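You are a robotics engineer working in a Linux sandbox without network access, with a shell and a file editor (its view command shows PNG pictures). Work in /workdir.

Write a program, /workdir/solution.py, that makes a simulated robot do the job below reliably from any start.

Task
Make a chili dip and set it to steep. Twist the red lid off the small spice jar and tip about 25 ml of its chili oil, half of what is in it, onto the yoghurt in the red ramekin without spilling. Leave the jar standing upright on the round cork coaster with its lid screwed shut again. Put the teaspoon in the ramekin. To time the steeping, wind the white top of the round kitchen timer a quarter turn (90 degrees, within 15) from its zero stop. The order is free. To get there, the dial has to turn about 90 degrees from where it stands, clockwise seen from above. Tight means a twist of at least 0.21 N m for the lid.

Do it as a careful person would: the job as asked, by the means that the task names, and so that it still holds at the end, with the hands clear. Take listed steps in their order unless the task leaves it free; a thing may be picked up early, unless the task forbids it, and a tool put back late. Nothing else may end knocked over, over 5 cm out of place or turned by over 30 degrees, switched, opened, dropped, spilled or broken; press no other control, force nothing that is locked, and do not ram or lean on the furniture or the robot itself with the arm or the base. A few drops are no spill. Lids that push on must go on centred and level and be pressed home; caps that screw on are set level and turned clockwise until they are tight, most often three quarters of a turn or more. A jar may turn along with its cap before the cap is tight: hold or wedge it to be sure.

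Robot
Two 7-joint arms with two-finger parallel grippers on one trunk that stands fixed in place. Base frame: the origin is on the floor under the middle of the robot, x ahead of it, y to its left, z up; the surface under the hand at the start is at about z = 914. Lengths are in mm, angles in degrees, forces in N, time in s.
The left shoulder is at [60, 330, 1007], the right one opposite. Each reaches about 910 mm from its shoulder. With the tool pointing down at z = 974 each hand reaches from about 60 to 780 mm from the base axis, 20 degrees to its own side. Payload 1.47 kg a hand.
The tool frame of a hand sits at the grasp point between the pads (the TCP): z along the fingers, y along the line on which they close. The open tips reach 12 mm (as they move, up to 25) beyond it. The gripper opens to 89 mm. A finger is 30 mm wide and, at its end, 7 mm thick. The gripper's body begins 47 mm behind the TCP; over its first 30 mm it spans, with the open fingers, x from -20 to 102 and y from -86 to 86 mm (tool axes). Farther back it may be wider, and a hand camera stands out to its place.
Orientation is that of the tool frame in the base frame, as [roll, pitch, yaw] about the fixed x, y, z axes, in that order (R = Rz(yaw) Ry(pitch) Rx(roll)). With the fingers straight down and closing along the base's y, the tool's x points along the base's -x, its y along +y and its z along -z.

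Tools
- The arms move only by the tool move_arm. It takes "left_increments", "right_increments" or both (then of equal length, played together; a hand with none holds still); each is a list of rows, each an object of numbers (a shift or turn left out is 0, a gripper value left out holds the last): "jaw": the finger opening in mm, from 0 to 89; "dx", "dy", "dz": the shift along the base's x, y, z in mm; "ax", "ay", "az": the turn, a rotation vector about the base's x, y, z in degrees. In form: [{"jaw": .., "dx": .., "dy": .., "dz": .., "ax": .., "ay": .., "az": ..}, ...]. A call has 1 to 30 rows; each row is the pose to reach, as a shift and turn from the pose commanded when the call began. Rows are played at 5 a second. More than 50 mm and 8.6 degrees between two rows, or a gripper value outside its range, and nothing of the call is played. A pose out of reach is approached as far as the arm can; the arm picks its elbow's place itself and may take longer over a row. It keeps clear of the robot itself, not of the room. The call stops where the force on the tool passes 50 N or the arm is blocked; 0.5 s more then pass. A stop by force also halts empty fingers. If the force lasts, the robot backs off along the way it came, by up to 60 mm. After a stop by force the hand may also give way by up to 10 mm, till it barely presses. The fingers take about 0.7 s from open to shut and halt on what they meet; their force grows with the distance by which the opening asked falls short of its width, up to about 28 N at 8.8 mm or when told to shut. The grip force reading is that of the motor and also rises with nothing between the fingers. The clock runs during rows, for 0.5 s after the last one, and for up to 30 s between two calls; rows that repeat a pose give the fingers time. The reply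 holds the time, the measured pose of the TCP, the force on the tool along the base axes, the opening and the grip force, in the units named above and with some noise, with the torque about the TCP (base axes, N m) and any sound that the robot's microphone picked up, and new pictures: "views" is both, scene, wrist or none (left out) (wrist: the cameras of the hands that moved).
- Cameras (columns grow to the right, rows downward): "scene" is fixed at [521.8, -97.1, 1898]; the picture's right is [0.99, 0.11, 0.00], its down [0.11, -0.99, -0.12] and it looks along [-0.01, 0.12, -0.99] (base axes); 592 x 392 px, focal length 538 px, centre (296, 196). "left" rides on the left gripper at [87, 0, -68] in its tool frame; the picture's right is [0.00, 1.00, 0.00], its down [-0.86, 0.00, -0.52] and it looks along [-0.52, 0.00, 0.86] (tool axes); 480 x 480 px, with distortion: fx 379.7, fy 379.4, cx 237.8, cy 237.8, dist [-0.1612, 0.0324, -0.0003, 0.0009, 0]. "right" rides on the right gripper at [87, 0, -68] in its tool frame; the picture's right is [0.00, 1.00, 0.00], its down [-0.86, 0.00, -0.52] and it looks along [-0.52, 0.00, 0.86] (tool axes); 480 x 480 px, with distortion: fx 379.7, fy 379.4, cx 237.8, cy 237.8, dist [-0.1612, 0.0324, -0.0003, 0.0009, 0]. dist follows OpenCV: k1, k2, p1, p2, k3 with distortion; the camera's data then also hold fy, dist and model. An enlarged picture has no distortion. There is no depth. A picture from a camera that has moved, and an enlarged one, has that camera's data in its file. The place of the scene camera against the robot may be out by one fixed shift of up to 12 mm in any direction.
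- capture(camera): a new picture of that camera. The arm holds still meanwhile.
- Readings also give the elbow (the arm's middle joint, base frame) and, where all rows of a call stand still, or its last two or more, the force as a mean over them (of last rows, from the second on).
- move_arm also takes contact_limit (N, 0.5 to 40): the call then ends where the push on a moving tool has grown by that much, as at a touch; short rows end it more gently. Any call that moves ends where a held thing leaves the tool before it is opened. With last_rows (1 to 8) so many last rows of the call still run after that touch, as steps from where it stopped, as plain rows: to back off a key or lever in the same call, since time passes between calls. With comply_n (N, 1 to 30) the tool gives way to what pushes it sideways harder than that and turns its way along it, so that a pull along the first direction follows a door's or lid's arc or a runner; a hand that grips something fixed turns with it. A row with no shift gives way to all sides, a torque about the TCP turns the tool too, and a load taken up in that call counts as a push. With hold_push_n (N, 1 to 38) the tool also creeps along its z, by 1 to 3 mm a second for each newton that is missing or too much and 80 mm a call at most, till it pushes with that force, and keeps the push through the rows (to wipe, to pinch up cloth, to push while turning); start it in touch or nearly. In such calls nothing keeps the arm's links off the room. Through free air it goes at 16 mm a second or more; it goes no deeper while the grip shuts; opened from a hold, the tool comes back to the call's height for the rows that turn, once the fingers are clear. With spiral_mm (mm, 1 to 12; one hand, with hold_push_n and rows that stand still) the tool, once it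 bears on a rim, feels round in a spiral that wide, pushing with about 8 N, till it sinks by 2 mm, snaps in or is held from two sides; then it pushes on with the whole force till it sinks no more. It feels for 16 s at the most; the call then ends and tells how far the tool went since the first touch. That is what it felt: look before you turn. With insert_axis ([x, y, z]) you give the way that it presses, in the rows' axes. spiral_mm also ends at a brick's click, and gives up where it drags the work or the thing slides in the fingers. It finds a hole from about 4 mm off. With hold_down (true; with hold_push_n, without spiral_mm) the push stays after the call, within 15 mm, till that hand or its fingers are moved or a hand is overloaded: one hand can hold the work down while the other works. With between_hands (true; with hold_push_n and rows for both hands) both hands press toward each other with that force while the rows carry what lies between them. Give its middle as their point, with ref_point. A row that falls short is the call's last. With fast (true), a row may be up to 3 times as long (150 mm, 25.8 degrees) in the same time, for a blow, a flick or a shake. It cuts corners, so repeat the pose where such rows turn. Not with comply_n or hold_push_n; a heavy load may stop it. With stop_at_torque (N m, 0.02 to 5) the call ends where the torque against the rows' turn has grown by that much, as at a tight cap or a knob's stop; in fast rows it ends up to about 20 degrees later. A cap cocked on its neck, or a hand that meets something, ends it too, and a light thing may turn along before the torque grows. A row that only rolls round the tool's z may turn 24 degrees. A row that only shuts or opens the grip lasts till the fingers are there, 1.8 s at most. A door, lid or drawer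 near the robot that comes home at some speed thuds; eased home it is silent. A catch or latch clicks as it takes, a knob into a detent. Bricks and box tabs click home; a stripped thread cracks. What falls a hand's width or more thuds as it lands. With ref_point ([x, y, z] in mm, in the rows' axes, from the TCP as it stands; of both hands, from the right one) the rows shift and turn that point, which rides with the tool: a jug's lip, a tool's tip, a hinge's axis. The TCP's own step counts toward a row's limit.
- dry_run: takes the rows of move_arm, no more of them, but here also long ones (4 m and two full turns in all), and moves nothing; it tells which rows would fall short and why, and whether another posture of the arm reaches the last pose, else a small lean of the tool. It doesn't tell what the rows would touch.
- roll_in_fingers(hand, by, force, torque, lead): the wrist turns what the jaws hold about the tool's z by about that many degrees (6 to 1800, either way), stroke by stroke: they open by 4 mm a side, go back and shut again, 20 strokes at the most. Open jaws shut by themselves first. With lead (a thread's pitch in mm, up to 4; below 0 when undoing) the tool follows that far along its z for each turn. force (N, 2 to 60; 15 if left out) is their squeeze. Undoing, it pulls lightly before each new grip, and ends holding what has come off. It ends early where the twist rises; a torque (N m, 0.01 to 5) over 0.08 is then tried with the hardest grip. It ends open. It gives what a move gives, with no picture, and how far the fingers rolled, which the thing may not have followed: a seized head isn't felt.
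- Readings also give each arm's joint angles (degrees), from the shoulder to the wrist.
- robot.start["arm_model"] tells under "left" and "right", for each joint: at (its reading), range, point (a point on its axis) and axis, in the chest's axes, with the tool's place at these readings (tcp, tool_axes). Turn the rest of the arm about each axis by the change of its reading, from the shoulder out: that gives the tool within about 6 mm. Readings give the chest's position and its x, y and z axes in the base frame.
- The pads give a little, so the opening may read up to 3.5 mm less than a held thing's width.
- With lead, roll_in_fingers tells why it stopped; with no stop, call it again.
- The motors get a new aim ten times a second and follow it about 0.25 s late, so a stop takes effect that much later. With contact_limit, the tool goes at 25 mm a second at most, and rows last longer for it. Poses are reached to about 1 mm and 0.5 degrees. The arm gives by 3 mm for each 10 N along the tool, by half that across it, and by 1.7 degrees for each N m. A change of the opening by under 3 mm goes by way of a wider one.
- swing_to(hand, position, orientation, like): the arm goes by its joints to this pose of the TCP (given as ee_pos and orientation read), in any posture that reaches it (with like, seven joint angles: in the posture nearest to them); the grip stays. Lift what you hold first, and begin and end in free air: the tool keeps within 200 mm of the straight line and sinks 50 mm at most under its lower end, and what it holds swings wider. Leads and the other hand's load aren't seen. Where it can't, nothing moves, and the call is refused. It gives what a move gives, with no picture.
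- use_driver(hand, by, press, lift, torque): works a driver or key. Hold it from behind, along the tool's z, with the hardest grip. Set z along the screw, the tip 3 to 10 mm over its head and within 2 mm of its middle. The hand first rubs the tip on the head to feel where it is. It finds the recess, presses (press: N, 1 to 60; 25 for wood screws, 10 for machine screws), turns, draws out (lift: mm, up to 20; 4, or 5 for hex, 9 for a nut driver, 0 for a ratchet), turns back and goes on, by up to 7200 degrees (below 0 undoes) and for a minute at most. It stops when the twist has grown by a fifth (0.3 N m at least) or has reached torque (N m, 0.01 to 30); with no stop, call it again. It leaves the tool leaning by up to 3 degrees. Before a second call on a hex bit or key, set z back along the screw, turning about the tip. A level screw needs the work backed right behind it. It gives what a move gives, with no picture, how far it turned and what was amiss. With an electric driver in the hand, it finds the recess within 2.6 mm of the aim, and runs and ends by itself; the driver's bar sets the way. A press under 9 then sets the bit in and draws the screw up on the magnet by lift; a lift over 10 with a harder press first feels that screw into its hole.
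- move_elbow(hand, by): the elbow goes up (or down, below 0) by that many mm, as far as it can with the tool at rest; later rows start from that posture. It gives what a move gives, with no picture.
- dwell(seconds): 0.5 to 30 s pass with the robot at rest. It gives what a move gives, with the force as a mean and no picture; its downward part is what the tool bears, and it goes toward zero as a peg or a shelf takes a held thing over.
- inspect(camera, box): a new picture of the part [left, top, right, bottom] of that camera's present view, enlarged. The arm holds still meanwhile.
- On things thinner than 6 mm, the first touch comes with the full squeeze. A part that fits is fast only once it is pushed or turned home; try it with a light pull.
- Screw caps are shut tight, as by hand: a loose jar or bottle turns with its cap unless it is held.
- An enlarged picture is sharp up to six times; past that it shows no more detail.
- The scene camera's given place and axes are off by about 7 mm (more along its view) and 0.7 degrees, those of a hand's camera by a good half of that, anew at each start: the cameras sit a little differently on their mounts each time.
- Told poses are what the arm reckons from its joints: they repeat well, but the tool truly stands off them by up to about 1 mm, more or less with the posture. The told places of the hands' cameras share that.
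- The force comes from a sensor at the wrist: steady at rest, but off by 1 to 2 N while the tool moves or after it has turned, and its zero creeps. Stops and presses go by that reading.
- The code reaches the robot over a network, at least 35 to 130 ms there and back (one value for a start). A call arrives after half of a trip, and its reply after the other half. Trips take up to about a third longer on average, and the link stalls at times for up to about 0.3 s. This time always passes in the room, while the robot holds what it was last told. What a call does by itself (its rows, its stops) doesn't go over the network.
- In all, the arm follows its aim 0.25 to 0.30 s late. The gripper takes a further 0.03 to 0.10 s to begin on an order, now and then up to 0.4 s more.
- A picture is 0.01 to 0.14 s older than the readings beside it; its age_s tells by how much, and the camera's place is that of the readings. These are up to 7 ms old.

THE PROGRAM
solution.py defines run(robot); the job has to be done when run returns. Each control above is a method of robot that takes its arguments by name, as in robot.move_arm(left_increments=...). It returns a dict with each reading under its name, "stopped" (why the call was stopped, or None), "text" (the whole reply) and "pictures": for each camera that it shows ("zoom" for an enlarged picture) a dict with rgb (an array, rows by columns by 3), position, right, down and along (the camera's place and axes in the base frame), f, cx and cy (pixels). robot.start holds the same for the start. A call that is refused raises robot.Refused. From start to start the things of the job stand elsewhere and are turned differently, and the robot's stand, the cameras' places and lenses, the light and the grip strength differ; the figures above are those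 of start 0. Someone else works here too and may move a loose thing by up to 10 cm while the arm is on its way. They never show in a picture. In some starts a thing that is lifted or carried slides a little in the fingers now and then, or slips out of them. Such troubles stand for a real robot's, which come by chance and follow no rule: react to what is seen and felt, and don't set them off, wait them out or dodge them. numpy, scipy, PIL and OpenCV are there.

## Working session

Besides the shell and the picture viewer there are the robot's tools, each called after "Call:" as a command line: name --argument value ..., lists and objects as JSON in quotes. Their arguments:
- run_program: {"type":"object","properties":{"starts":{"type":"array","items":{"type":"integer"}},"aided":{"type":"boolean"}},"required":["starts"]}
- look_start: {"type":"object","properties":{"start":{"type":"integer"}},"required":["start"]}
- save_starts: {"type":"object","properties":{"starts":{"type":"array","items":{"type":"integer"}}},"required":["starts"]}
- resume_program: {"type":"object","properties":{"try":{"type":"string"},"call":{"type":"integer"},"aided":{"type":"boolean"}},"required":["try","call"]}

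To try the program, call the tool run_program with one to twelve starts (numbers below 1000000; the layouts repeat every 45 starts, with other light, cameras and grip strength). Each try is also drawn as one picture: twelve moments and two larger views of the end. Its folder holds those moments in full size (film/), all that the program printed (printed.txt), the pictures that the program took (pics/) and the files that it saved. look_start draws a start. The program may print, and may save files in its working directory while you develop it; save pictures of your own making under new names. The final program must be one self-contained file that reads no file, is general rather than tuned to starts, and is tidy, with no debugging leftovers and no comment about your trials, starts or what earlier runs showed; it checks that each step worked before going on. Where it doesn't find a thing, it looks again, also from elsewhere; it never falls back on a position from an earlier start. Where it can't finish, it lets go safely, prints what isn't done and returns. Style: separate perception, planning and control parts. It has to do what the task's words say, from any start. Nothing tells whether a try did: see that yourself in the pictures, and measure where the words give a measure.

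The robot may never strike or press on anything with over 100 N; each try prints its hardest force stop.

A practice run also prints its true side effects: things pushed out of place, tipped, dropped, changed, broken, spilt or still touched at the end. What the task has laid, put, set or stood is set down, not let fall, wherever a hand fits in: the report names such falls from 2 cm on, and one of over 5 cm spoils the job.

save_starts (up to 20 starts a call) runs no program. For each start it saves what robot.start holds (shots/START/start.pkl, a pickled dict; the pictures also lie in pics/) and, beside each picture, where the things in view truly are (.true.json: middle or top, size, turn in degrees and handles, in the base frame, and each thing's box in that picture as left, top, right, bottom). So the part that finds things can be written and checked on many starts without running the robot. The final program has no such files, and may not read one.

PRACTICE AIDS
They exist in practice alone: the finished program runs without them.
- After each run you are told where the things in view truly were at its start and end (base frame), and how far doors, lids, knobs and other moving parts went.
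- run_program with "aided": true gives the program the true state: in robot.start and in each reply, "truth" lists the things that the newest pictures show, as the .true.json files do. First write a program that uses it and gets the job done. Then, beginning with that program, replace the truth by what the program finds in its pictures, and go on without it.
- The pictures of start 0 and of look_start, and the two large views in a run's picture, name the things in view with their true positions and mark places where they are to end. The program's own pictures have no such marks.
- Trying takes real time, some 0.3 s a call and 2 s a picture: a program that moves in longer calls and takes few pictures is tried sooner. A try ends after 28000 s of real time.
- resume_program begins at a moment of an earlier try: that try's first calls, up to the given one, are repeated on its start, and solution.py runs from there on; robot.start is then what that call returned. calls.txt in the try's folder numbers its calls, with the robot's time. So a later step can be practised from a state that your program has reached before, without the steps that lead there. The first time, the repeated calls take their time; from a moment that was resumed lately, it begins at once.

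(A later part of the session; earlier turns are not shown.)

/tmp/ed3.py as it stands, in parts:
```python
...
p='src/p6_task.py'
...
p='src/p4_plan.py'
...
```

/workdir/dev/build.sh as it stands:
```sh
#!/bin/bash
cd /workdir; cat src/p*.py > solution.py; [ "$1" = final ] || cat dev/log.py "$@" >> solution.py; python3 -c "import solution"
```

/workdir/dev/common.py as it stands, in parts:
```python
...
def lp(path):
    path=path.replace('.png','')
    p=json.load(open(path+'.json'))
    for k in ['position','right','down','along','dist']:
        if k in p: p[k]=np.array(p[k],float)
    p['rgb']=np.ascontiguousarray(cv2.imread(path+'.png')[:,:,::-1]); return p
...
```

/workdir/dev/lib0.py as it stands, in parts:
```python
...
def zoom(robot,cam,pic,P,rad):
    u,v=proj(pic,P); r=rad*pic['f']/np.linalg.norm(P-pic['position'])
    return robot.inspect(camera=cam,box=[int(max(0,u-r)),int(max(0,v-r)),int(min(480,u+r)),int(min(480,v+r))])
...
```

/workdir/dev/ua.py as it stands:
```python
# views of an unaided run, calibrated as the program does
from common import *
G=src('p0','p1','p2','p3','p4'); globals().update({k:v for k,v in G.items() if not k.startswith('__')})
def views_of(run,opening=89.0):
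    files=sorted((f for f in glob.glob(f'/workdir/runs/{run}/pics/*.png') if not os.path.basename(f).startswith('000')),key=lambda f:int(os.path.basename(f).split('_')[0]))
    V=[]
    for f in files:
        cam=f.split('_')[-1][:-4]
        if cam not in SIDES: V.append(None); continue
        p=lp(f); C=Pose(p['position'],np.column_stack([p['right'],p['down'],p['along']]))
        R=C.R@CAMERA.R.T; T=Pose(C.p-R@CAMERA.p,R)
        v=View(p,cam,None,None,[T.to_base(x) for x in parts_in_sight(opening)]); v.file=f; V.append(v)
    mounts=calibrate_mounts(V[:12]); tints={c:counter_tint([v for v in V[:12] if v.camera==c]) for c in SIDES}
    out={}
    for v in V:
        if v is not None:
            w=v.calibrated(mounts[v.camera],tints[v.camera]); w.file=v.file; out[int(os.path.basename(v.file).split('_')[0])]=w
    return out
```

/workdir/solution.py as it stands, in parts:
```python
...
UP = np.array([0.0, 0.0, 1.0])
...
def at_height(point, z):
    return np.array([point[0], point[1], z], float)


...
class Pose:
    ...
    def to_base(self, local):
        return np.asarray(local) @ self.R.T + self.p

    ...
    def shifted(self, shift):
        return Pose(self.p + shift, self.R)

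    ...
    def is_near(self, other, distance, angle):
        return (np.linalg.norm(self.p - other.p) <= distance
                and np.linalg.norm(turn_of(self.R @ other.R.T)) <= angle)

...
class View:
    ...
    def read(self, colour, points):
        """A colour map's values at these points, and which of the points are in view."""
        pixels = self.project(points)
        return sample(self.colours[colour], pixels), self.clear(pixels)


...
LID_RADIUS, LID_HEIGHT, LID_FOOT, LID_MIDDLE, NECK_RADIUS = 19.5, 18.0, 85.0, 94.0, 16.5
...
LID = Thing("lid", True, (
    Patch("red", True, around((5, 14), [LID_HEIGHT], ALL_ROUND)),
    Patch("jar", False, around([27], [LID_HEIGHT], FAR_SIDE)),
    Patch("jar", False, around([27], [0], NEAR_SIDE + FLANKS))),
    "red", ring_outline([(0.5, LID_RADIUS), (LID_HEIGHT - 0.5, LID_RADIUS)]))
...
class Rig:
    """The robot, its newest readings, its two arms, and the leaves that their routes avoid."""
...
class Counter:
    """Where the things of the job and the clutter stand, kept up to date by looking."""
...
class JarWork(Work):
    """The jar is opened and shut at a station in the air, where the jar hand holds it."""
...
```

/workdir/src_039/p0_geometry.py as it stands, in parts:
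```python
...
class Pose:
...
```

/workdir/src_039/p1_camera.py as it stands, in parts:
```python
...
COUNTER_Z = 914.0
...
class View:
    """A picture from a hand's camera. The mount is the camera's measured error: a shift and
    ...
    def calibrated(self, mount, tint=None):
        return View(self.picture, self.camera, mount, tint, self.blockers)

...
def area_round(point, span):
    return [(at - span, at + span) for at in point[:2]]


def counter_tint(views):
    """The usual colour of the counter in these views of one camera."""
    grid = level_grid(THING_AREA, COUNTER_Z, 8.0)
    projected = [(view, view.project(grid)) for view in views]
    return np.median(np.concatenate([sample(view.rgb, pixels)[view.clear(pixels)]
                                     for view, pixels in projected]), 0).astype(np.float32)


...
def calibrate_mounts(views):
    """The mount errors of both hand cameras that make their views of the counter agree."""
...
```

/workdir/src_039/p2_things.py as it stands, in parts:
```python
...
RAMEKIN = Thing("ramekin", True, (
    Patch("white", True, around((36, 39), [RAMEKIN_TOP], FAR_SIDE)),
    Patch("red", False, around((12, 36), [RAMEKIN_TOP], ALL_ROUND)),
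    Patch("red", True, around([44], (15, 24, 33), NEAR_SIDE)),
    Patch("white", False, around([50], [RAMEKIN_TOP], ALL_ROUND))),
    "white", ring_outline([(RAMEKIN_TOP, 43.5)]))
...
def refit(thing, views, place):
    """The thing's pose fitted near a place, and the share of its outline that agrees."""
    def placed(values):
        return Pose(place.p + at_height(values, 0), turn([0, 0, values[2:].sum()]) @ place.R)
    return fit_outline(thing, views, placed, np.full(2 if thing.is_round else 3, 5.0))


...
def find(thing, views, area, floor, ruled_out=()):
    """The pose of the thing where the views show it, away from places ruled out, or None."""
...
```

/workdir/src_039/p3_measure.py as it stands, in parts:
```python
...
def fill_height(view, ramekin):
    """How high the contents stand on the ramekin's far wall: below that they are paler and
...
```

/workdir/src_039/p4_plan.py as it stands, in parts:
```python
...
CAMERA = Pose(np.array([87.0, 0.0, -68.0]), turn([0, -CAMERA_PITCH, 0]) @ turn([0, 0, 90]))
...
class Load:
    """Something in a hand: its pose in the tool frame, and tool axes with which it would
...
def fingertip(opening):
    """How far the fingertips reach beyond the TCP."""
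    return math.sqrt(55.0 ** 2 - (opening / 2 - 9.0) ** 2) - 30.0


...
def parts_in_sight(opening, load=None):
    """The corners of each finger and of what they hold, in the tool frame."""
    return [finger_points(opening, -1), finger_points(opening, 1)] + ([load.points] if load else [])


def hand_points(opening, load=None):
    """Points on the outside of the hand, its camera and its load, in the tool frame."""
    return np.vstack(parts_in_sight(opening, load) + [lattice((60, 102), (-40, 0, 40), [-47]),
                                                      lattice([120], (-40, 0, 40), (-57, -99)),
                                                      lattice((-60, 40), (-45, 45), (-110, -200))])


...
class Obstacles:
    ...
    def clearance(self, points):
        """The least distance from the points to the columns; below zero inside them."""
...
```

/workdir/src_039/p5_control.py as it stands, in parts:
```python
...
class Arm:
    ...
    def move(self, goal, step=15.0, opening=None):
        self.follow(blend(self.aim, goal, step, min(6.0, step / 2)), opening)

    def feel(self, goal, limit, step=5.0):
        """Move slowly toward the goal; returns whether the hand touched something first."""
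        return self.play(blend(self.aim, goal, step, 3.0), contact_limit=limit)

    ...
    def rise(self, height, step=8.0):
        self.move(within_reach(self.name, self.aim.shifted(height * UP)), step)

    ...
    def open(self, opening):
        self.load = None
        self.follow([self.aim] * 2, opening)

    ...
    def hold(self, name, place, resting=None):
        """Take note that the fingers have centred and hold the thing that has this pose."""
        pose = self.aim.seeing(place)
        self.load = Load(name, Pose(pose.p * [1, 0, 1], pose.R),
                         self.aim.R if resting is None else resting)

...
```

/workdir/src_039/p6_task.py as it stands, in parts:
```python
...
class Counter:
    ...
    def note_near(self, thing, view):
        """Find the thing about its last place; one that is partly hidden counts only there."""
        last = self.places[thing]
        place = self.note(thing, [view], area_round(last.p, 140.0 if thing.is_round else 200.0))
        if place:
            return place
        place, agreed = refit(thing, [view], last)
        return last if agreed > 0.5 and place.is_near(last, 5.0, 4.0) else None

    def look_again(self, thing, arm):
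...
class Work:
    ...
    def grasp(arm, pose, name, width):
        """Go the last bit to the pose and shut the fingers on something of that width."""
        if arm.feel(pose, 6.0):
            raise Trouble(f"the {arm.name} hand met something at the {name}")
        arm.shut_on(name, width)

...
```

View /workdir/view/a.png

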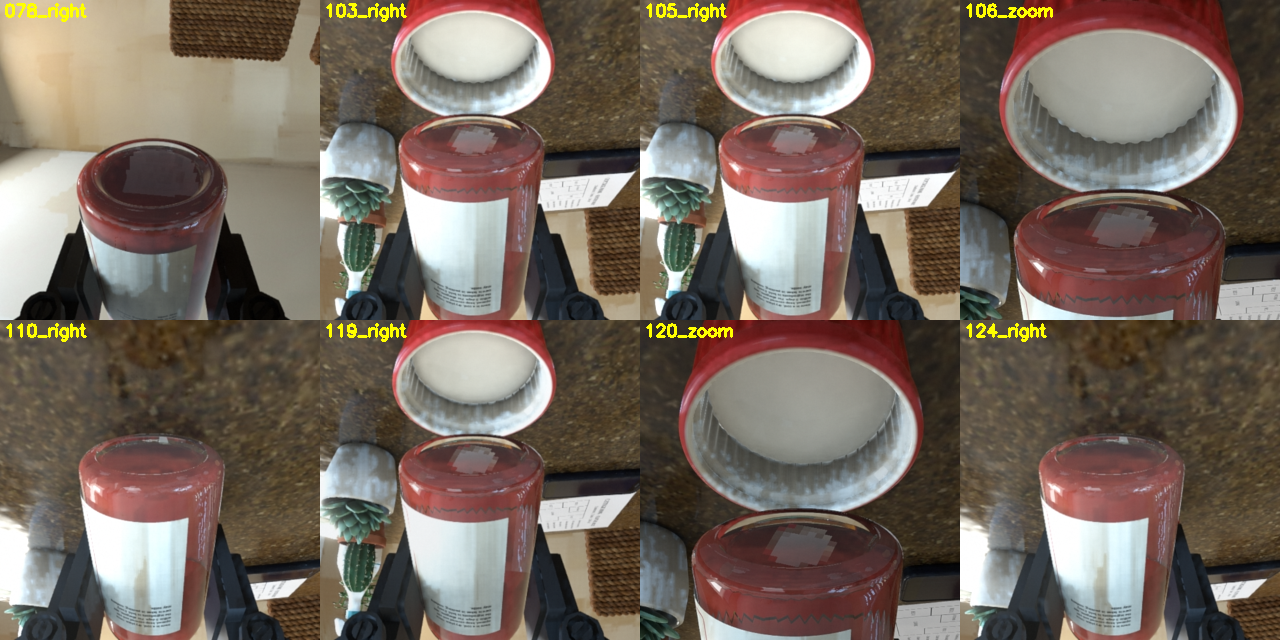

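View /workdir/view/b.png

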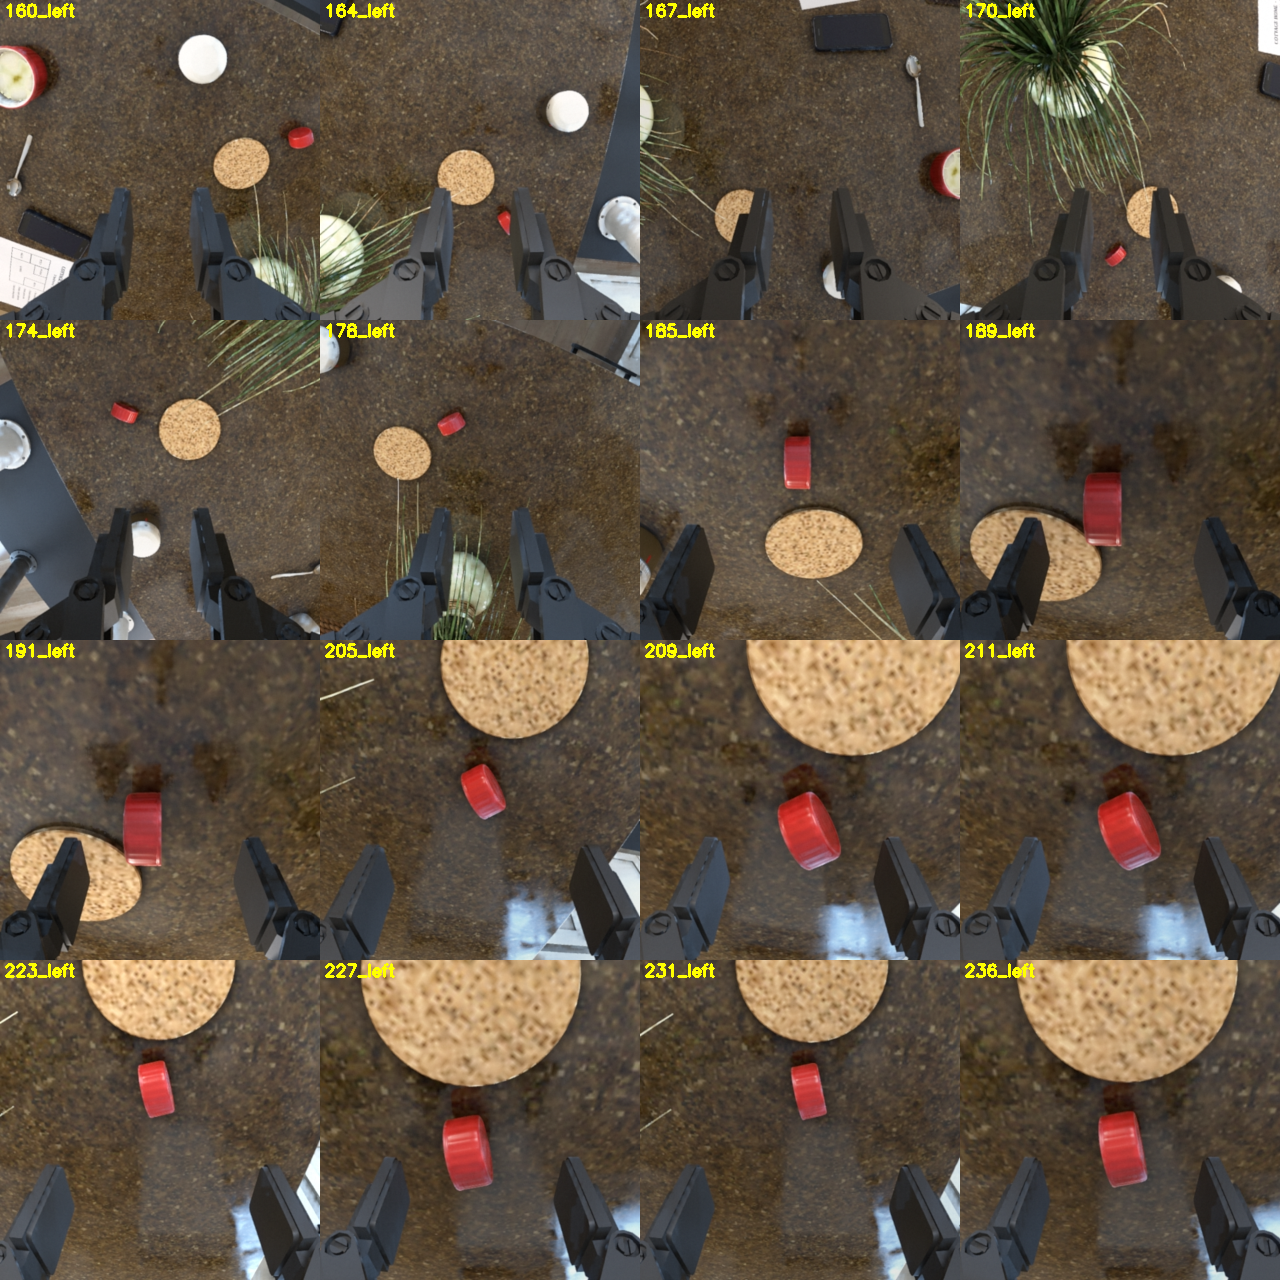

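```bash
cd /workdir; sed -n '/def pick_up_lid/,/def fetch_lid/p' src/p6_task.py; sed -n '/def turn_lid_over/,/def fetch_lid/p' src/p6_task.py | head -5;  grep -n "def shut_on" -A16 src/p5_control.py; grep -n "def hold(" -A14 src/p5_control.py; grep -n "def view_of" -A12 src/p5_control.py; grep -n "^def lid_options" -A22 src/p4_plan.py; grep -n "^def flipping\|^def turning\|^def .*over" -A22 src/p4_plan.py | head -70; grep -n "^def fill_height" -A32 src/p3_measure.py; grep -n "^RAMEKIN =\|^LID =" -A8 src/p2_things.py; sed -n 120,158p src/p2_things.py; sed -n 185,215p runs/040_start1315/calls.txt | cut -c1-150
```

```text
    def pick_up_lid(self, options_for):
        """Grip the lid where it lies; returns whether its open side is up."""
        arm, counter = self.lid_arm, self.counter
        _, grip = self.approach(
            LID, lambda lid: options_for(lid.p - LID_FOOT * UP, counter.obstacles(LID)),
            above(90, 30))
        hollow = is_hollow(arm.look(), counter.places[LID])
        self.grasp(arm, grip, "lid", 2 * LID_RADIUS)
        arm.hold("lid", counter.places.pop(LID).shifted(-LID_FOOT * UP))
        return hollow

    def swing_lid(self, yaw):
        """Give the held lid a quarter turn and set it down; returns its place as a jar's foot."""
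        arm, middle = self.lid_arm, self.lid_arm.load.pose.to_base(LID_MIDDLE * UP)
        place = at_height(arm.aim.to_base(middle), COUNTER_Z + 35.0)
        swing = [Pose.placing(middle, place, pose.R) for pose in lid_swing(place, yaw)]
        arm.move(swing[0], 8.0)
        arm.follow(swing)
        arm.feel(arm.aim.shifted(-30 * UP), 2.5, 1.5)
        arm.open(50.0)
        return at_height(place, COUNTER_Z + LID_RADIUS - LID_MIDDLE)

    def turn_lid_over(self):
        """Two quarter turns, between which the lid stands on its edge inside the fingers."""
        arm = self.lid_arm
        self.pick_up_lid(swing_options)
        yaw = arm.aim.yaw
        foot = self.swing_lid(yaw)
        arm.follow(lid_swing(foot, yaw)[::-1])
        arm.shut_on("lid", 2 * LID_RADIUS)
        arm.hold("lid", Pose(foot, np.eye(3)))
        self.counter.places[LID] = Pose(at_height(self.swing_lid(yaw), COUNTER_Z), np.eye(3))
        arm.rise(40.0)
        park(arm)

    def fetch_lid(self):
    def turn_lid_over(self):
        """Two quarter turns, between which the lid stands on its edge inside the fingers."""
        arm = self.lid_arm
        self.pick_up_lid(swing_options)
        yaw = arm.aim.yaw
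122:    def shut_on(self, name, width, tolerance=3.0):
123-        """Shut the fingers with all their force, and check that they met that width."""
124-        opening = self.opening
125-        self.follow([self.aim] * 3, 0.0)
126-        if abs(self.opening - width) > tolerance:
127-            self.open(min(89.0, opening))
128-            raise Trouble(f"the {self.name} hand missed the {name}")
129-
130-    def hold(self, name, place, resting=None):
131-        """Take note that the fingers have centred and hold the thing that has this pose."""
132-        pose = self.aim.seeing(place)
133-        self.load = Load(name, Pose(pose.p * [1, 0, 1], pose.R),
134-                         self.aim.R if resting is None else resting)
135-
136-    def holds(self, *names):
137-        return bool(self.load) and self.load.name in names
138-
130:    def hold(self, name, place, resting=None):
131-        """Take note that the fingers have centred and hold the thing that has this pose."""
132-        pose = self.aim.seeing(place)
133-        self.load = Load(name, Pose(pose.p * [1, 0, 1], pose.R),
134-                         self.aim.R if resting is None else resting)
135-
136-    def holds(self, *names):
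137-        return bool(self.load) and self.load.name in names
138-
139-    def steady_force(self):
140-        self.rig.wait(0.7)
141-        return np.array(self.reading("ft_force"), float)
142-
143-    def view_of(self, picture, load):
144-        return View(picture, self.name, self.mount, self.tint,
143:    def view_of(self, picture, load):
144-        return View(picture, self.name, self.mount, self.tint,
145-                    [self.pose.to_base(part) for part in parts_in_sight(self.opening, load)])
146-
147-    def picture(self):
148-        self.settle()
149-        return self.robot.capture(camera=self.name)["pictures"][self.name]
150-
151-    def look(self):
152-        return self.view_of(self.picture(), self.load)
153-
154-    def look_closely(self, point, radius):
155-        """An enlarged picture of what lies within that radius of a point."""
273:def lid_options(foot, obstacles):
274-    """Ways to take a lid from above; leaning between the pads adds reach."""
275-    options = []
276-    for winding, lean in itertools.product(WINDINGS, range(0, -48, -8)):
277-        pose = lid_grip(foot, yaw_for(LID_HAND, foot, winding), lean)
278-        cost = (pose_cost(LID_HAND, pose, hand_points(75.0), obstacles, 25.0) + 0.5 * abs(lean)
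279-                + 0.02 * abs(winding - 100))
280-        options.append(Option(cost, LID_HAND, pose, 75.0))
281-    return options
282-
283-
284-def likeliest_neck(taps):
285-    """Where to try the lid next, from the places where it met the rim and the sides on which
286-    it bore there. Places count from where the neck was first thought to be."""
287-    places = level_grid(area_round(np.zeros(3), 15.0), 0.0, 0.5)
288-    odds = (1.0 + (places ** 2).sum(-1) / 9.0) ** -1.5
289-    for place, bearing in taps:
290-        distance = np.linalg.norm(places - place, axis=-1) + 1e-6
291-        odds *= 0.02 + ramp((places - place) @ bearing / distance, -0.2, 1.0)
292-        odds *= 0.02 + ramp(distance, 0.5, 2.0)
293-    return places.reshape(-1, 3)[ndimage.gaussian_filter(odds, 3.0).argmax()]
294-
295-
332:def pinch_overlap(place, lean, option):
333-    """How far the spoon stands up beside the higher fingertip once the lower has touched down."""
334-    height = np.interp(place + 15.0 * np.sign(lean), SPOON_PROFILE[:, 0], SPOON_PROFILE[:, 2])
335-    return height - (option.opening + spoon_width(place)) / 2 * abs(option.pose.R[2, 1])
336-
337-
338-def spoon_options(spoon, obstacles, hands, failed):
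339-    """Grips on the spoon; those like the failed poses, given in its frame, come last."""
340-    options = []
341-    for hand, (place, lean), flip in itertools.product(hands, HANDY_GRIPS + CORNER_GRIPS, (1, -1)):
342-        tips = spoon.to_base([place, 0.0, 15.0 * math.sin(math.radians(abs(lean)))])
343-        axes = tool_axes(yaw_of(flip * spoon.R[:, 0]), -flip * lean)
344-        option = crosswise_option(hand, tips, axes, spoon_width(place), spoon_width(place) + 17.0,
345-                                  obstacles)
346-        grip = spoon.seeing(option.pose)
347-        option.cost += (25.0 * ((place, lean) in CORNER_GRIPS)
348-                        + 25.0 * max(0.0, 5.0 - pinch_overlap(place, lean, option))
349-                        + 100.0 * sum(np.linalg.norm(grip.p - other.p) < 12.0 for other in failed))
350-        options.append(option)
351-    return options
352-
353-
354-def is_handy(spoon):
68:def fill_height(view, ramekin):
69-    """How high the contents stand on the ramekin's far wall: below that they are paler and
70-    more yellow than the shaded wall."""
71-    heights = np.arange(33.0, 11.0, -0.1)
72-    bearings = yaw_of(ramekin.p - view.position) + np.arange(-50, 50, 0.5)
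73-    strip = wall_strip(view, ramekin.p, RAMEKIN_INSIDE, bearings, heights)
74-    paleness = np.log(np.maximum(strip @ np.float32([1, 1, -1]), 0) + 10)
75-    steps = ndimage.gaussian_filter(paleness, (3, 2), order=(1, 0))
76-    first = np.argmax(steps > 0.7 * steps.max(0), axis=0)
77-    return float(np.median(heights[first]))
78-
79-
80-def is_hollow(view, lid):
81-    """Whether a loose lid lies open side up, with its far inner wall darker than its rim."""
82-    def brightness(radii):
83-        pixels = view.project(lid.p + around(radii, [LID_HEIGHT], bearings))
84-        return sample(view.rgb[..., 0], pixels).reshape(len(radii), -1).mean(1)
85-
86-    bearings = yaw_of(lid.p - view.position) + np.arange(-50, 51, 5)
87-    return brightness(range(16, 21)).max() > 1.25 * brightness(range(11, 17)).min()
88-
89-
90-def handle_over_rim(view, ramekin):
91-    """Whether the spoon's handle stands out over the ramekin's rim, as a stripe whose colour
92-    differs from that on either side."""
93-    radii = np.arange(50.0, 84.0, 2.0)
94-    lines = np.array([[[radius, aside, RAMEKIN_TOP + 0.5 * (radius - 40)] for radius in radii]
95-                      for aside in (0.0, -9.0, 9.0)])
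96-    pixels = view.project(ramekin.p + np.array([lines @ turn([0, 0, bearing]).T
97-                                                for bearing in range(360)]))
98-    tones = np.log(sample(cv2.GaussianBlur(view.rgb.astype(np.float32), (0, 0), 2.0), pixels) + 8)
99-    middle, left, right = np.moveaxis(tones, 1, 0)
100-    contrast = np.sqrt(np.maximum(((middle - left) * (middle - right)).sum(-1), 0.0))
94:LID = Thing("lid", True, (
95-    Patch("red", True, around((5, 14), [LID_HEIGHT], ALL_ROUND)),
96-    Patch("jar", False, around([27], [LID_HEIGHT], FAR_SIDE)),
97-    Patch("jar", False, around([27], [0], NEAR_SIDE + FLANKS))),
98-    "red", ring_outline([(0.5, LID_RADIUS), (LID_HEIGHT - 0.5, LID_RADIUS)]))
99:RAMEKIN = Thing("ramekin", True, (
100-    Patch("white", True, around((36, 39), [RAMEKIN_TOP], FAR_SIDE)),
101-    Patch("red", False, around((12, 36), [RAMEKIN_TOP], ALL_ROUND)),
102-    Patch("red", True, around([44], (15, 24, 33), NEAR_SIDE)),
103-    Patch("white", False, around([50], [RAMEKIN_TOP], ALL_ROUND))),
104-    "white", ring_outline([(RAMEKIN_TOP, 43.5)]))
105-TIMER = Thing("timer", True, (
106-    Patch("white", True, around((8, 22), [TIMER_TOP - 2], ALL_ROUND)),
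107-    Patch("white", False, around([37], [TIMER_TOP - 6], FAR_SIDE)),
    Patch("steel", False, along_spoon(np.arange(-62, 12, 12), [-1], 7)),
    Patch("steel", False, np.vstack([along_spoon((30, 46, 62), (-1, 1), 10),
                                     along_spoon((-78, 79), [0])]))),
    "steel", spoon_outline, (3.5, 2.5, 2.0))
# As the camera of the hand that holds them sees them: the jar from below, the lid from above.
HELD_JAR = Thing("jar", True, (), "oil",
                 ring_outline([(0, 15), (0.5, 17.3), (1.8, 19.2), (3.7, 20.5), (6, 21), (72, 21)]),
                 (12.0, 6.0, 3.0, 1.5, 0.8))
HELD_LID = Thing("lid", True, (), "red",
                 ring_outline([(LID_FOOT, 18.85), (JAR_TOP - 0.5, 18.85)]), (9.0, 5.0, 2.5, 1.5))


def likeness(thing, view, feet, ahead=None):
    """How well the view shows the thing at each foot, and how much of it is in view."""
    if thing.is_round:
        ahead = (view.position - feet) * [1, 1, 0]
        ahead /= np.maximum(np.linalg.norm(ahead, axis=1, keepdims=True), 1e-6)
    frames = np.stack([ahead, np.cross(UP, ahead), np.broadcast_to(UP, ahead.shape)], 1)
    fit, share = np.ones(len(feet)), np.ones(len(feet))
    for patch in thing.patches:
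        values, seen = view.read(patch.colour, feet[:, None] + patch.spots @ frames)
        agree = values if patch.shown else 1 - values
        fit *= ((agree * seen).sum(1) + 0.1) / (seen.sum(1) + 0.2)
        share = np.minimum(share, seen.mean(1))
    return fit, share


def joint_likeness(thing, views, feet, ahead):
    """The likeness over all views, of which those that show more of the thing count more."""
    total, weights = np.zeros(len(feet)), np.full(len(feet), 0.25)
    for view in views:
        near = view.inside(view.project(feet + thing.patches[0].spots[0, 2] * UP), -60)
        if near.any():
            fit, share = likeness(thing, view, feet[near], ahead[near])
            weight = share ** 2 * (0.3 + fit)
            total[near] += fit * weight
            weights[near] += weight
    return total / weights

185 352.1 s dry_run
186 354.9 s move_arm
187 356.0 s dwell
188 356.0 s capture
189 357.3 s move_arm
190 360.5 s move_arm
191 361.6 s dwell
192 361.6 s capture
193 362.1 s dry_run
194 364.5 s move_arm
195 365.6 s dwell
196 365.6 s capture
197 366.9 s move_arm
198 370.1 s move_arm
199 371.2 s dwell
200 371.3 s capture
201 372.4 s dwell
202 372.5 s capture
203 374.5 s move_arm
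204 376.3 s move_arm
205 377.7 s move_arm
206 378.9 s move_arm
207 381.7 s move_arm
208 384.3 s move_arm
209 385.1 s move_arm
210 385.4 s dry_run
211 388.2 s move_arm
212 389.3 s dwell
213 389.4 s capture
214 389.8 s dry_run
215 391.8 s move_arm
```

```bash
cd /workdir/dev; cat > t60.py <<'E'
from ua import *
for run,true in (('040_start1338',(551,-145)),('040_start1348',(412,-25))):
    V=views_of(run); ims=[]
    for f in sorted(glob.glob(f'/workdir/runs/{run}/pics/*zoom.png')):
        n=int(f.split('/')[-1].split('_')[0])
        if n-1 not in V or V[n-1].camera!='right' or n>200: continue
        files=sorted(glob.glob(f'/workdir/runs/{run}/pics/*.png'))
        w=V[n-1]; p=lp(f); z=View(p,'right',None,None,[])
        mounts=calibrate_mounts([View(lp(x.file),x.camera,None,None,[]) for x in list(V.values())[:12]]) if not ims else mounts
        tint=counter_tint([View(lp(x.file),x.camera,None,None,[]) for x in list(V.values())[6:12]])
        z=z.calibrated(mounts['right'],tint)
        last=Pose(np.array([*true,914.]),np.eye(3))
        a=find(RAMEKIN,[w],area_round(last.p,140.),COUNTER_Z); b=find(RAMEKIN,[z],area_round(last.p,140.),COUNTER_Z); c,ag=refit(RAMEKIN,[z],a or last)
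        print(run,n,'wide',a and a.p.round(1),'zoom',b and b.p.round(1),'refit',c.p.round(1),round(ag,2),'level',[round(fill_height(z,q),2) for q in (a,b,c) if q])
        ims.append(cv2.resize(cv2.imread(f),(300,300)))
    cv2.imwrite(f'/workdir/view/{"a" if "1338" in run else "b"}.png',np.hstack(ims[:5]))
E
timeout 100 python3 t60.py
```

```text
040_start1338 106 wide [ 552.9 -146.   914. ] zoom [ 553.3 -146.2  914. ] refit [ 553.2 -146.2  914. ] 0.91 level [17.4, 17.1, 17.1]
040_start1338 120 wide [ 552.7 -145.6  914. ] zoom [ 552.4 -146.5  914. ] refit [ 552.5 -146.5  914. ] 0.64 level [18.1, 17.8, 17.8]
040_start1338 134 wide [ 553.1 -145.9  914. ] zoom [ 553.  -146.6  914. ] refit [ 553.1 -146.5  914. ] 0.68 level [21.6, 21.4, 21.4]
040_start1338 148 wide None zoom None refit [ 553.1 -146.4  914. ] 0.51 level [21.9]
040_start1338 157 wide None zoom None refit [ 553.  -146.5  914. ] 0.5 level [22.2]
040_start1338 165 wide None zoom None refit [ 553.  -146.5  914. ] 0.48 level [22.2]
040_start1338 173 wide None zoom None refit [ 552.8 -146.5  914. ] 0.47 level [22.3]
040_start1338 182 wide None zoom None refit [ 553.  -146.4  914. ] 0.5 level [22.2]
040_start1338 190 wide None zoom None refit [ 553.1 -146.3  914. ] 0.53 level [22.1]
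040_start1348 109 wide [414.  -24.4 914. ] zoom [414.3 -24.7 914. ] refit [414.3 -24.7 914. ] 0.55 level [17.6, 17.5, 17.5]
040_start1348 118 wide [414.1 -24.5 914. ] zoom [414.5 -24.5 914. ] refit [414.5 -24.5 914. ] 0.77 level [17.8, 17.45, 17.4]
040_start1348 132 wide [414.2 -24.5 914. ] zoom [414.6 -24.5 914. ] refit [414.7 -24.5 914. ] 0.74 level [21.1, 20.7, 20.7]
040_start1348 146 wide [413.8 -24.4 914. ] zoom [414.  -24.8 914. ] refit [414.  -24.8 914. ] 0.54 level [21.6, 21.4, 21.5]
040_start1348 160 wide None zoom None refit [414.4 -24.6 914. ] 0.62 level [23.0]
```

View /workdir/view/a.png

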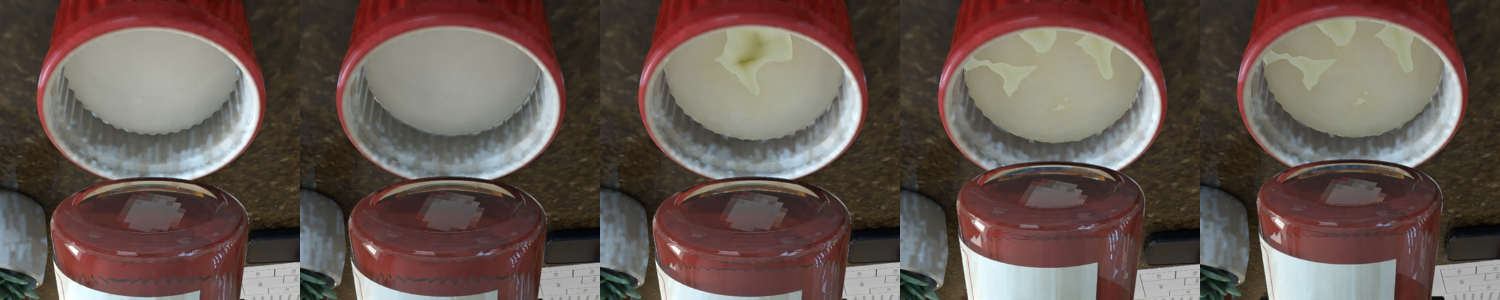

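```bash
cd /workdir; grep -n "^OIL_PER_MM\|OIL_PER_MM *[,=]" src/*.py | head -3; grep -n "^def fingertip" -A5 src/*.py; grep -n "def clearance" -A10 src/p4_plan.py; grep -n "def feel" -A10 src/p5_control.py; grep -n "def rise" -A5 src/p5_control.py
python3 - <<'E'
p='/workdir/src/p6_task.py'; s=open(p).read()
def sub(a,b):
    global s
    assert s.count(a)==1,a
    s=s.replace(a,b)
sub('''        """Find the thing about its last place; one that is partly hidden counts only there."""
''','''        """Find the thing about its last place; one that is partly hidden counts only there.
        Much of the ramekin's rim may be behind a jar that has slid in the fingers."""
''')
sub('''        return last if agreed > 0.5 and place.is_near(last, 5.0, 4.0) else None
''','''        enough = 0.25 if thing is RAMEKIN else 0.5
        return last if agreed > enough and place.is_near(last, 5.0, 4.0) else None
''')
sub('''    def pick_up_lid(self, options_for):
''','''    def topple_lid(self):
        """Sweep a fingertip over the lid's place, high enough to pass over one that lies flat,
        so that one that stands on its edge is pushed over."""
        arm, obstacles = self.lid_arm, self.counter.obstacles(LID)
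        height = COUNTER_Z + LID_HEIGHT + 10.0 + fingertip(arm.opening)
        start = arm.aim.shifted(max(0.0, height - arm.aim.p[2]) * UP)
        ends = [start.shifted(side * (arm.opening / 2 + 12.0) * start.R[:, 1]) for side in (1, -1)]
        points = hand_points(arm.opening)
        arm.move(start)
        arm.feel(max(ends, key=lambda end: obstacles.clearance(end.to_base(points))), 3.0)
        arm.rise(40.0)

    def pick_up_lid(self, options_for):
''')
sub('''        self.grasp(arm, grip, "lid", 2 * LID_RADIUS)
        arm.hold("lid", counter.places.pop(LID)''','''        try:
            self.grasp(arm, grip, "lid", 2 * LID_RADIUS)
        except Trouble:
            self.topple_lid()
            raise
        arm.hold("lid", counter.places.pop(LID)''')
open(p,'w').write(s)
E
dev/build.sh final; awk 'length>100' solution.py | wc -l
cd dev; cat > t61.py <<'E'
from ua import *
import sys; sys.path.insert(0,'/workdir'); import solution as S
run='040_start1338'; V=views_of(run); raw=[View(lp(x.file),x.camera,None,None,[]) for x in list(V.values())[:12]]
mounts=calibrate_mounts(raw); tint=counter_tint(raw[6:12]); load=S.Load("open jar",S.JAR_IN_FINGERS,S.FINGERS_DOWN)
for n in (134,148,157,165,173,190):
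    p=lp(V[n-1].file); C=Pose(p['position'],np.column_stack([p['right'],p['down'],p['along']])); R=C.R@CAMERA.R.T; T=Pose(C.p-R@CAMERA.p,R)
    z=View(lp(f'/workdir/runs/{run}/pics/{n}_zoom.png'),'right',mounts['right'],tint,[T.to_base(x) for x in S.parts_in_sight(41.0,load)])
    out=[]
    for off in ((0,0),(20,0),(0,30),(-50,0),(0,-90)):
        last=Pose(np.array([553.+off[0],-146.4+off[1],914.]),np.eye(3)); c,ag=refit(RAMEKIN,[z],last); out.append((round(float(ag),2),round(float(np.linalg.norm(c.p-last.p)),1)))
    print(n,out)
print(S.OIL_PER_MM)
E
timeout 60 python3 t61.py
```

```text
src/p3_measure.py:9:OIL_PER_MM = math.pi * RAMEKIN_INSIDE ** 2 / 1000
src/p4_plan.py:40:def fingertip(opening):
src/p4_plan.py-41-    """How far the fingertips reach beyond the TCP."""
src/p4_plan.py-42-    return math.sqrt(55.0 ** 2 - (opening / 2 - 9.0) ** 2) - 30.0
src/p4_plan.py-43-
src/p4_plan.py-44-
src/p4_plan.py-45-def finger_points(opening, side):
100:    def clearance(self, points):
101-        """The least distance from the points to the columns; below zero inside them."""
102-        x, y, radius, top = self.columns.T
103-        beside = np.hypot(points[:, :1] - x, points[:, 1:2] - y) - radius
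104-        above = points[:, 2:] - top
105-        outside = np.hypot(np.maximum(beside, 0), np.maximum(above, 0))
106-        return np.where(outside > 0, outside, np.maximum(beside, above)).min(initial=math.inf)
107-
108-
109-def pose_cost(hand, pose, points, obstacles, lift=0.0):
110-    """How awkward a pose is: near the wrist's stop, close to other things or among leaves
77:    def feel(self, goal, limit, step=5.0):
78-        """Move slowly toward the goal; returns whether the hand touched something first."""
79-        return self.play(blend(self.aim, goal, step, 3.0), contact_limit=limit)
80-
81-    def route_to(self, goal):
82-        return route(self.name, self.aim, goal, self.winding, hand_points(self.opening, self.load),
83-                     self.load.step if self.load else 45.0, self.rig.crown)
84-
85-    def travel(self, goal, opening=None):
86-        self.follow(self.route_to(goal), opening)
87-
106:    def rise(self, height, step=8.0):
107-        self.move(within_reach(self.name, self.aim.shifted(height * UP)), step)
108-
109-    def settle(self):
110-        """Come to rest in free air, and take up any gap between the aim and the true pose."""
111-        goal = self.aim
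0
134 [(0.69, 0.1), (0.06, 4.0), (0.09, 4.6), (0.0, 4.0), (0.0, 0.0)]
148 [(0.5, 0.1), (0.18, 18.5), (0.26, 8.3), (0.0, 4.5), (0.0, 0.0)]
157 [(0.47, 0.1), (0.31, 20.7), (0.19, 5.4), (0.0, 0.0), (0.0, 0.0)]
165 [(0.5, 0.1), (0.3, 20.7), (0.21, 5.5), (0.0, 0.0), (0.0, 0.0)]
173 [(0.48, 0.1), (0.35, 20.6), (0.19, 5.4), (0.0, 0.0), (0.0, 0.0)]
190 [(0.52, 0.0), (0.31, 20.6), (0.16, 4.7), (0.0, 0.0), (0.0, 0.0)]
4.417864669110647
```

```bash
cd /workdir; sed -i 's/enough = 0.25 if/enough = 0.33 if/' src/p6_task.py; dev/build.sh final; grep -n "enough = " solution.py
```

```text
1472:        enough = 0.33 if thing is RAMEKIN else 0.5
```

Call:
run_program --starts '[1315,1338]'

```text
start 1315: the program ran to its end; ended at 434 s after 245 calls; force stops 0; side effects: none; picture: runs/041_start1315/film.png
truly, at the start (base frame, mm): spice jar middle [433.0, 19.0, 964.0], turned -47.0 degrees; ramekin middle [457.0, -161.0, 937.0], turned -122.0 degrees; coaster middle [485.0, 235.0, 917.0], turned 142.0 degrees; teaspoon middle [625.0, -142.0, 921.0], turned -9.0 degrees; dial middle [347.0, 92.0, 962.0], turned to 0.0 degrees (shut 0.0, open 355.0); lid middle [433.0, 19.0, 1008.0], turned -47.0 degrees; kitchen timer middle [347.0, 92.0, 931.0], turned 146.0 degrees; grass leaves middle [596.0, 358.0, 1092.0], turned to 1.4 degrees (shut -85.0, open 70.0); grass leaves middle [644.0, 327.0, 1073.0], turned to 0.3 degrees (shut -85.0, open 70.0); succulent middle [600.0, -320.0, 966.0], turned 20.0 degrees; grass leaves middle [655.0, 400.0, 1160.0], turned to 0.0 degrees (shut -85.0, open 70.0); grass leaves middle [621.0, 431.0, 1154.0], turned to 0.8 degrees (shut -85.0, open 70.0); grass leaves middle [598.0, 439.0, 1108.0], turned to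 0.8 degrees (shut -85.0, open 70.0); grass leaves middle [717.0, 327.0, 1084.0], turned to 0.1 degrees (shut -85.0, open 70.0); grass leaves middle [730.0, 333.0, 1124.0], turned to 0.2 degrees (shut -85.0, open 70.0); grass leaves middle [734.0, 339.0, 1118.0], turned to 0.0 degrees (shut -85.0, open 70.0)
truly, at the end (base frame, mm): spice jar middle [484.0, 235.0, 970.0], turned -68.0 degrees; ramekin middle [457.0, -161.0, 937.0], turned -122.0 degrees; coaster middle [485.0, 235.0, 917.0], turned 142.0 degrees; teaspoon middle [426.0, -155.0, 956.0], turned -15.0 degrees; dial middle [348.0, 91.0, 962.0], turned to 92.1 degrees (shut 0.0, open 355.0); lid middle [484.0, 235.0, 1015.0], turned -43.0 degrees; grass leaves middle [598.0, 439.0, 1107.0], turned to 0.9 degrees (shut -85.0, open 70.0); grass leaves middle [620.0, 431.0, 1154.0], turned to 0.9 degrees (shut -85.0, open 70.0); grass leaves middle [593.0, 357.0, 1073.0], turned to 10.8 degrees (shut -85.0, open 70.0); grass leaves middle [655.0, 400.0, 1160.0], turned to 0.1 degrees (shut -85.0, open 70.0); grass leaves middle [644.0, 327.0, 1073.0], turned to 0.4 degrees (shut -85.0, open 70.0); grass leaves middle [674.0, 464.0, 1125.0], turned to 0.1 degrees (shut -85.0, open 70.0); measuring jug middle [600.0, -530.0, 986.0], turned 100.0 degrees
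truly, parts that move: dial turns from 0 (shut) to 355 (open) degrees: 0 at the start, 0 to 95.8 on the way, 92.1 at the end; grass leaves turns from -85 (shut) to 70 (open) degrees: 1.4 at the start, 0 to 10.8 on the way, 0.1 at the end; grass leaves turns from -85 (shut) to 70 (open) degrees: 0.3 at the start, 0 to 0.4 on the way, 0.4 at the end; grass leaves turns from -85 (shut) to 70 (open) degrees: 0.8 at the start, 0.8 to 0.9 on the way, 0.9 at the end; grass leaves turns from -85 (shut) to 70 (open) degrees: 0.1 at the start, 0.1 to 0.2 on the way, 0.2 at the end; grass leaves turns from -85 (shut) to 70 (open) degrees: 0 at the start, 0 to 0.1 on the way, 0.1 at the end; grass leaves turns from -85 (shut) to 70 (open) degrees: 0 at the start, 0 to 0 on the way, 0 at the end; grass leaves turns from -85 (shut) to 70 (open) degrees: 0.4 at the start, 0.4 to 0.4 on the way, 0.4 at the end
About 26 ml of oil are on the yoghurt.
The lid is tight at 0.34 N m.
The dial is wound to 91 degrees.
The chili dip is steeping.

start 1338: the program ran to its end; ended at 431 s after 234 calls; force stops 0; side effects: none; picture: runs/041_start1338/film.png
truly, at the start (base frame, mm): spice jar middle [379.0, 146.0, 964.0], turned -15.0 degrees; ramekin middle [551.0, -145.0, 937.0], turned 180.0 degrees; coaster middle [587.0, 203.0, 917.0], turned 125.0 degrees; teaspoon middle [473.0, -296.0, 921.0], turned 105.0 degrees; dial middle [365.0, 334.0, 962.0], turned to 0.0 degrees (shut 0.0, open 355.0); lid middle [379.0, 146.0, 1008.0], turned -15.0 degrees; kitchen timer middle [365.0, 334.0, 931.0], turned 34.0 degrees; grass leaves middle [646.0, 358.0, 1092.0], turned to 1.4 degrees (shut -85.0, open 70.0); grass leaves middle [694.0, 327.0, 1073.0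], turned to 0.3 degrees (shut -85.0, open 70.0); grass leaves middle [648.0, 439.0, 1108.0], turned to 0.8 degrees (shut -85.0, open 70.0); grass leaves middle [671.0, 431.0, 1154.0], turned to 0.8 degrees (shut -85.0, open 70.0); grass leaves middle [705.0, 400.0, 1160.0], turned to 0.0 degrees (shut -85.0, open 70.0); grass leaves middle [725.0, 370.0, 1157.0], turned to 0.0 degrees (shut -85.0, open 70.0)
truly, at the end (base frame, mm): spice jar middle [587.0, 202.0, 970.0], turned 7.0 degrees; ramekin middle [551.0, -145.0, 937.0], turned 180.0 degrees; coaster middle [587.0, 203.0, 917.0], turned 125.0 degrees; teaspoon middle [568.0, -174.0, 956.0], turned 121.0 degrees; dial middle [365.0, 334.0, 962.0], turned to 94.6 degrees (shut 0.0, open 355.0); kitchen timer middle [365.0, 334.0, 931.0], turned 34.0 degrees; grass leaves middle [648.0, 439.0, 1108.0], turned to 0.8 degrees (shut -85.0, open 70.0); grass leaves middle [646.0, 358.0, 1092.0], turned to 1.4 degrees (shut -85.0, open 70.0); grass leaves middle [671.0, 431.0, 1154.0], turned to 0.8 degrees (shut -85.0, open 70.0); lid middle [587.0, 202.0, 1015.0], turned 25.0 degrees; grass leaves middle [705.0, 400.0, 1160.0], turned to 0.0 degrees (shut -85.0, open 70.0)
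truly, parts that move: dial turns from 0 (shut) to 355 (open) degrees: 0 at the start, 0 to 96.8 on the way, 94.6 at the end; grass leaves turns from -85 (shut) to 70 (open) degrees: 1.4 at the start, 0 to 1.4 on the way, 0 at the end; grass leaves turns from -85 (shut) to 70 (open) degrees: 0.3 at the start, 0 to 0.3 on the way, 0 at the end; grass leaves turns from -85 (shut) to 70 (open) degrees: 0.8 at the start, 0.8 to 0.8 on the way, 0.8 at the end; grass leaves turns from -85 (shut) to 70 (open) degrees: 0.2 at the start, 0.1 to 0.2 on the way, 0.1 at the end; grass leaves turns from -85 (shut) to 70 (open) degrees: 0 at the start, 0 to 0 on the way, 0 at the end; grass leaves turns from -85 (shut) to 70 (open) degrees: 0 at the start, 0 to 0 on the way, 0 at the end; top peninsula stack drawer slides from 0 (shut) to 380 (open) mm: 0 at the start, 0 to 0 on the way, 0 at the end
About 23 ml of oil are on the yoghurt.
The lid is tight at 0.23 N m.
The dial is wound to 93 degrees.
The chili dip is steeping.
```

```bash
cd /workdir; cp solution.py final_041.bak; cat >> solution.py <<'E'


def run(robot):
    rig = Rig(robot); counter = Counter(rig); jar = JarWork(rig, counter); arm = jar.lid_arm
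    print(arm.aim.p, arm.opening)
    try:
        jar.grasp(arm, Pose(at_height(arm.aim.p, arm.aim.p[2] - 30.0), arm.aim.R), "lid", 2 * LID_RADIUS)
    except Trouble as t:
        print(t); jar.topple_lid()
    robot.capture(camera="left"); print(arm.aim.p)
E
sed -n 196,206p runs/040_start1315/calls.txt
```

```text
196 365.6 s capture
197 366.9 s move_arm
198 370.1 s move_arm
199 371.2 s dwell
200 371.3 s capture
201 372.4 s dwell
202 372.5 s capture
203 374.5 s move_arm
204 376.3 s move_arm
205 377.7 s move_arm
206 378.9 s move_arm
```

Call:
resume_program --try "040_start1315" --call 202

```text
start 1315: the program ran to its end; ended at 383 s after 7 calls; force stops 0; side effects: spice jar tipped; spice jar is still touched; picture: runs/042_start1315/film.png
truly, at the start (base frame, mm): spice jar middle [433.0, 19.0, 964.0], turned -47.0 degrees; ramekin middle [457.0, -161.0, 937.0], turned -122.0 degrees; coaster middle [485.0, 235.0, 917.0], turned 142.0 degrees; teaspoon middle [625.0, -142.0, 921.0], turned -9.0 degrees; dial middle [347.0, 92.0, 962.0], turned to 0.0 degrees (shut 0.0, open 355.0); lid middle [433.0, 19.0, 1008.0], turned -47.0 degrees; kitchen timer middle [347.0, 92.0, 931.0], turned 146.0 degrees; grass leaves middle [596.0, 358.0, 1092.0], turned to 1.4 degrees (shut -85.0, open 70.0); grass leaves middle [644.0, 327.0, 1073.0], turned to 0.3 degrees (shut -85.0, open 70.0); succulent middle [600.0, -320.0, 966.0], turned 20.0 degrees; grass leaves middle [655.0, 400.0, 1160.0], turned to 0.0 degrees (shut -85.0, open 70.0); grass leaves middle [621.0, 431.0, 1154.0], turned to 0.8 degrees (shut -85.0, open 70.0); grass leaves middle [598.0, 439.0, 1108.0], turned to 0.8 degrees (shut -85.0, open 70.0); grass leaves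 middle [717.0, 327.0, 1084.0], turned to 0.1 degrees (shut -85.0, open 70.0); grass leaves middle [730.0, 333.0, 1124.0], turned to 0.2 degrees (shut -85.0, open 70.0); grass leaves middle [734.0, 339.0, 1118.0], turned to 0.0 degrees (shut -85.0, open 70.0)
truly, at the end (base frame, mm): spice jar middle [352.0, -524.0, 1207.0], turned -95.0 degrees; ramekin middle [457.0, -161.0, 937.0], turned -122.0 degrees; coaster middle [406.0, 216.0, 917.0], turned 143.0 degrees; teaspoon middle [625.0, -142.0, 921.0], turned -9.0 degrees; lid middle [375.0, 299.0, 923.0], turned -34.0 degrees; grass leaves middle [596.0, 358.0, 1092.0], turned to 1.4 degrees (shut -85.0, open 70.0); grass leaves middle [644.0, 327.0, 1073.0], turned to 0.3 degrees (shut -85.0, open 70.0); grass leaves middle [598.0, 439.0, 1108.0], turned to 0.8 degrees (shut -85.0, open 70.0); grass leaves middle [621.0, 431.0, 1154.0], turned to 0.8 degrees (shut -85.0, open 70.0); measuring jug middle [600.0, -530.0, 986.0], turned 100.0 degrees; far peninsula drawer middle [441.0, 540.0, 771.0], slid to 0.0 (shut 0.0, open 380.0); grass leaves middle [655.0, 400.0, 1160.0], turned to 0.0 degrees (shut -85.0, open 70.0); grass leaves middle [717.0, 327.0, 1084.0], turned to 0.1 degrees (shut -85.0, open 70.0); round vase middle [718.0, 408.0, 989.0], turned 0.0 degrees; artificial grass bunch middle [724.0, 406.0, 1141.0], turned 0.0 degrees; grass leaves middle [730.0, 333.0, 1124.0], turned to 0.2 degrees (shut -85.0, open 70.0)
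truly, parts that move: dial turns from 0 (shut) to 355 (open) degrees: 0 at the start, 0 to 0 on the way, 0 at the end; grass leaves turns from -85 (shut) to 70 (open) degrees: 1.4 at the start, 0 to 1.4 on the way, 0 at the end; grass leaves turns from -85 (shut) to 70 (open) degrees: 0.3 at the start, 0.3 to 0.3 on the way, 0.3 at the end; grass leaves turns from -85 (shut) to 70 (open) degrees: 0.8 at the start, 0.8 to 0.8 on the way, 0.8 at the end; grass leaves turns from -85 (shut) to 70 (open) degrees: 0.1 at the start, 0.1 to 0.2 on the way, 0.2 at the end; grass leaves turns from -85 (shut) to 70 (open) degrees: 0 at the start, 0 to 0.1 on the way, 0 at the end; grass leaves turns from -85 (shut) to 70 (open) degrees: 0 at the start, 0 to 0 on the way, 0 at the end; top peninsula stack drawer slides from 0 (shut) to 380 (open) mm: 0 at the start, 0 to 0 on the way, 0 at the end
[406.1 302.6 969.9] 74.8
the left hand missed the lid
[356.52191093 301.12840551 999.06571246]
```

```bash
cd /workdir; cp final_041.bak solution.py; ls runs | tail -2; ls runs/042*/pics | tail -3
```

```text
041_start1338
042_start1315
239_left.png
246_left.json
246_left.png
```

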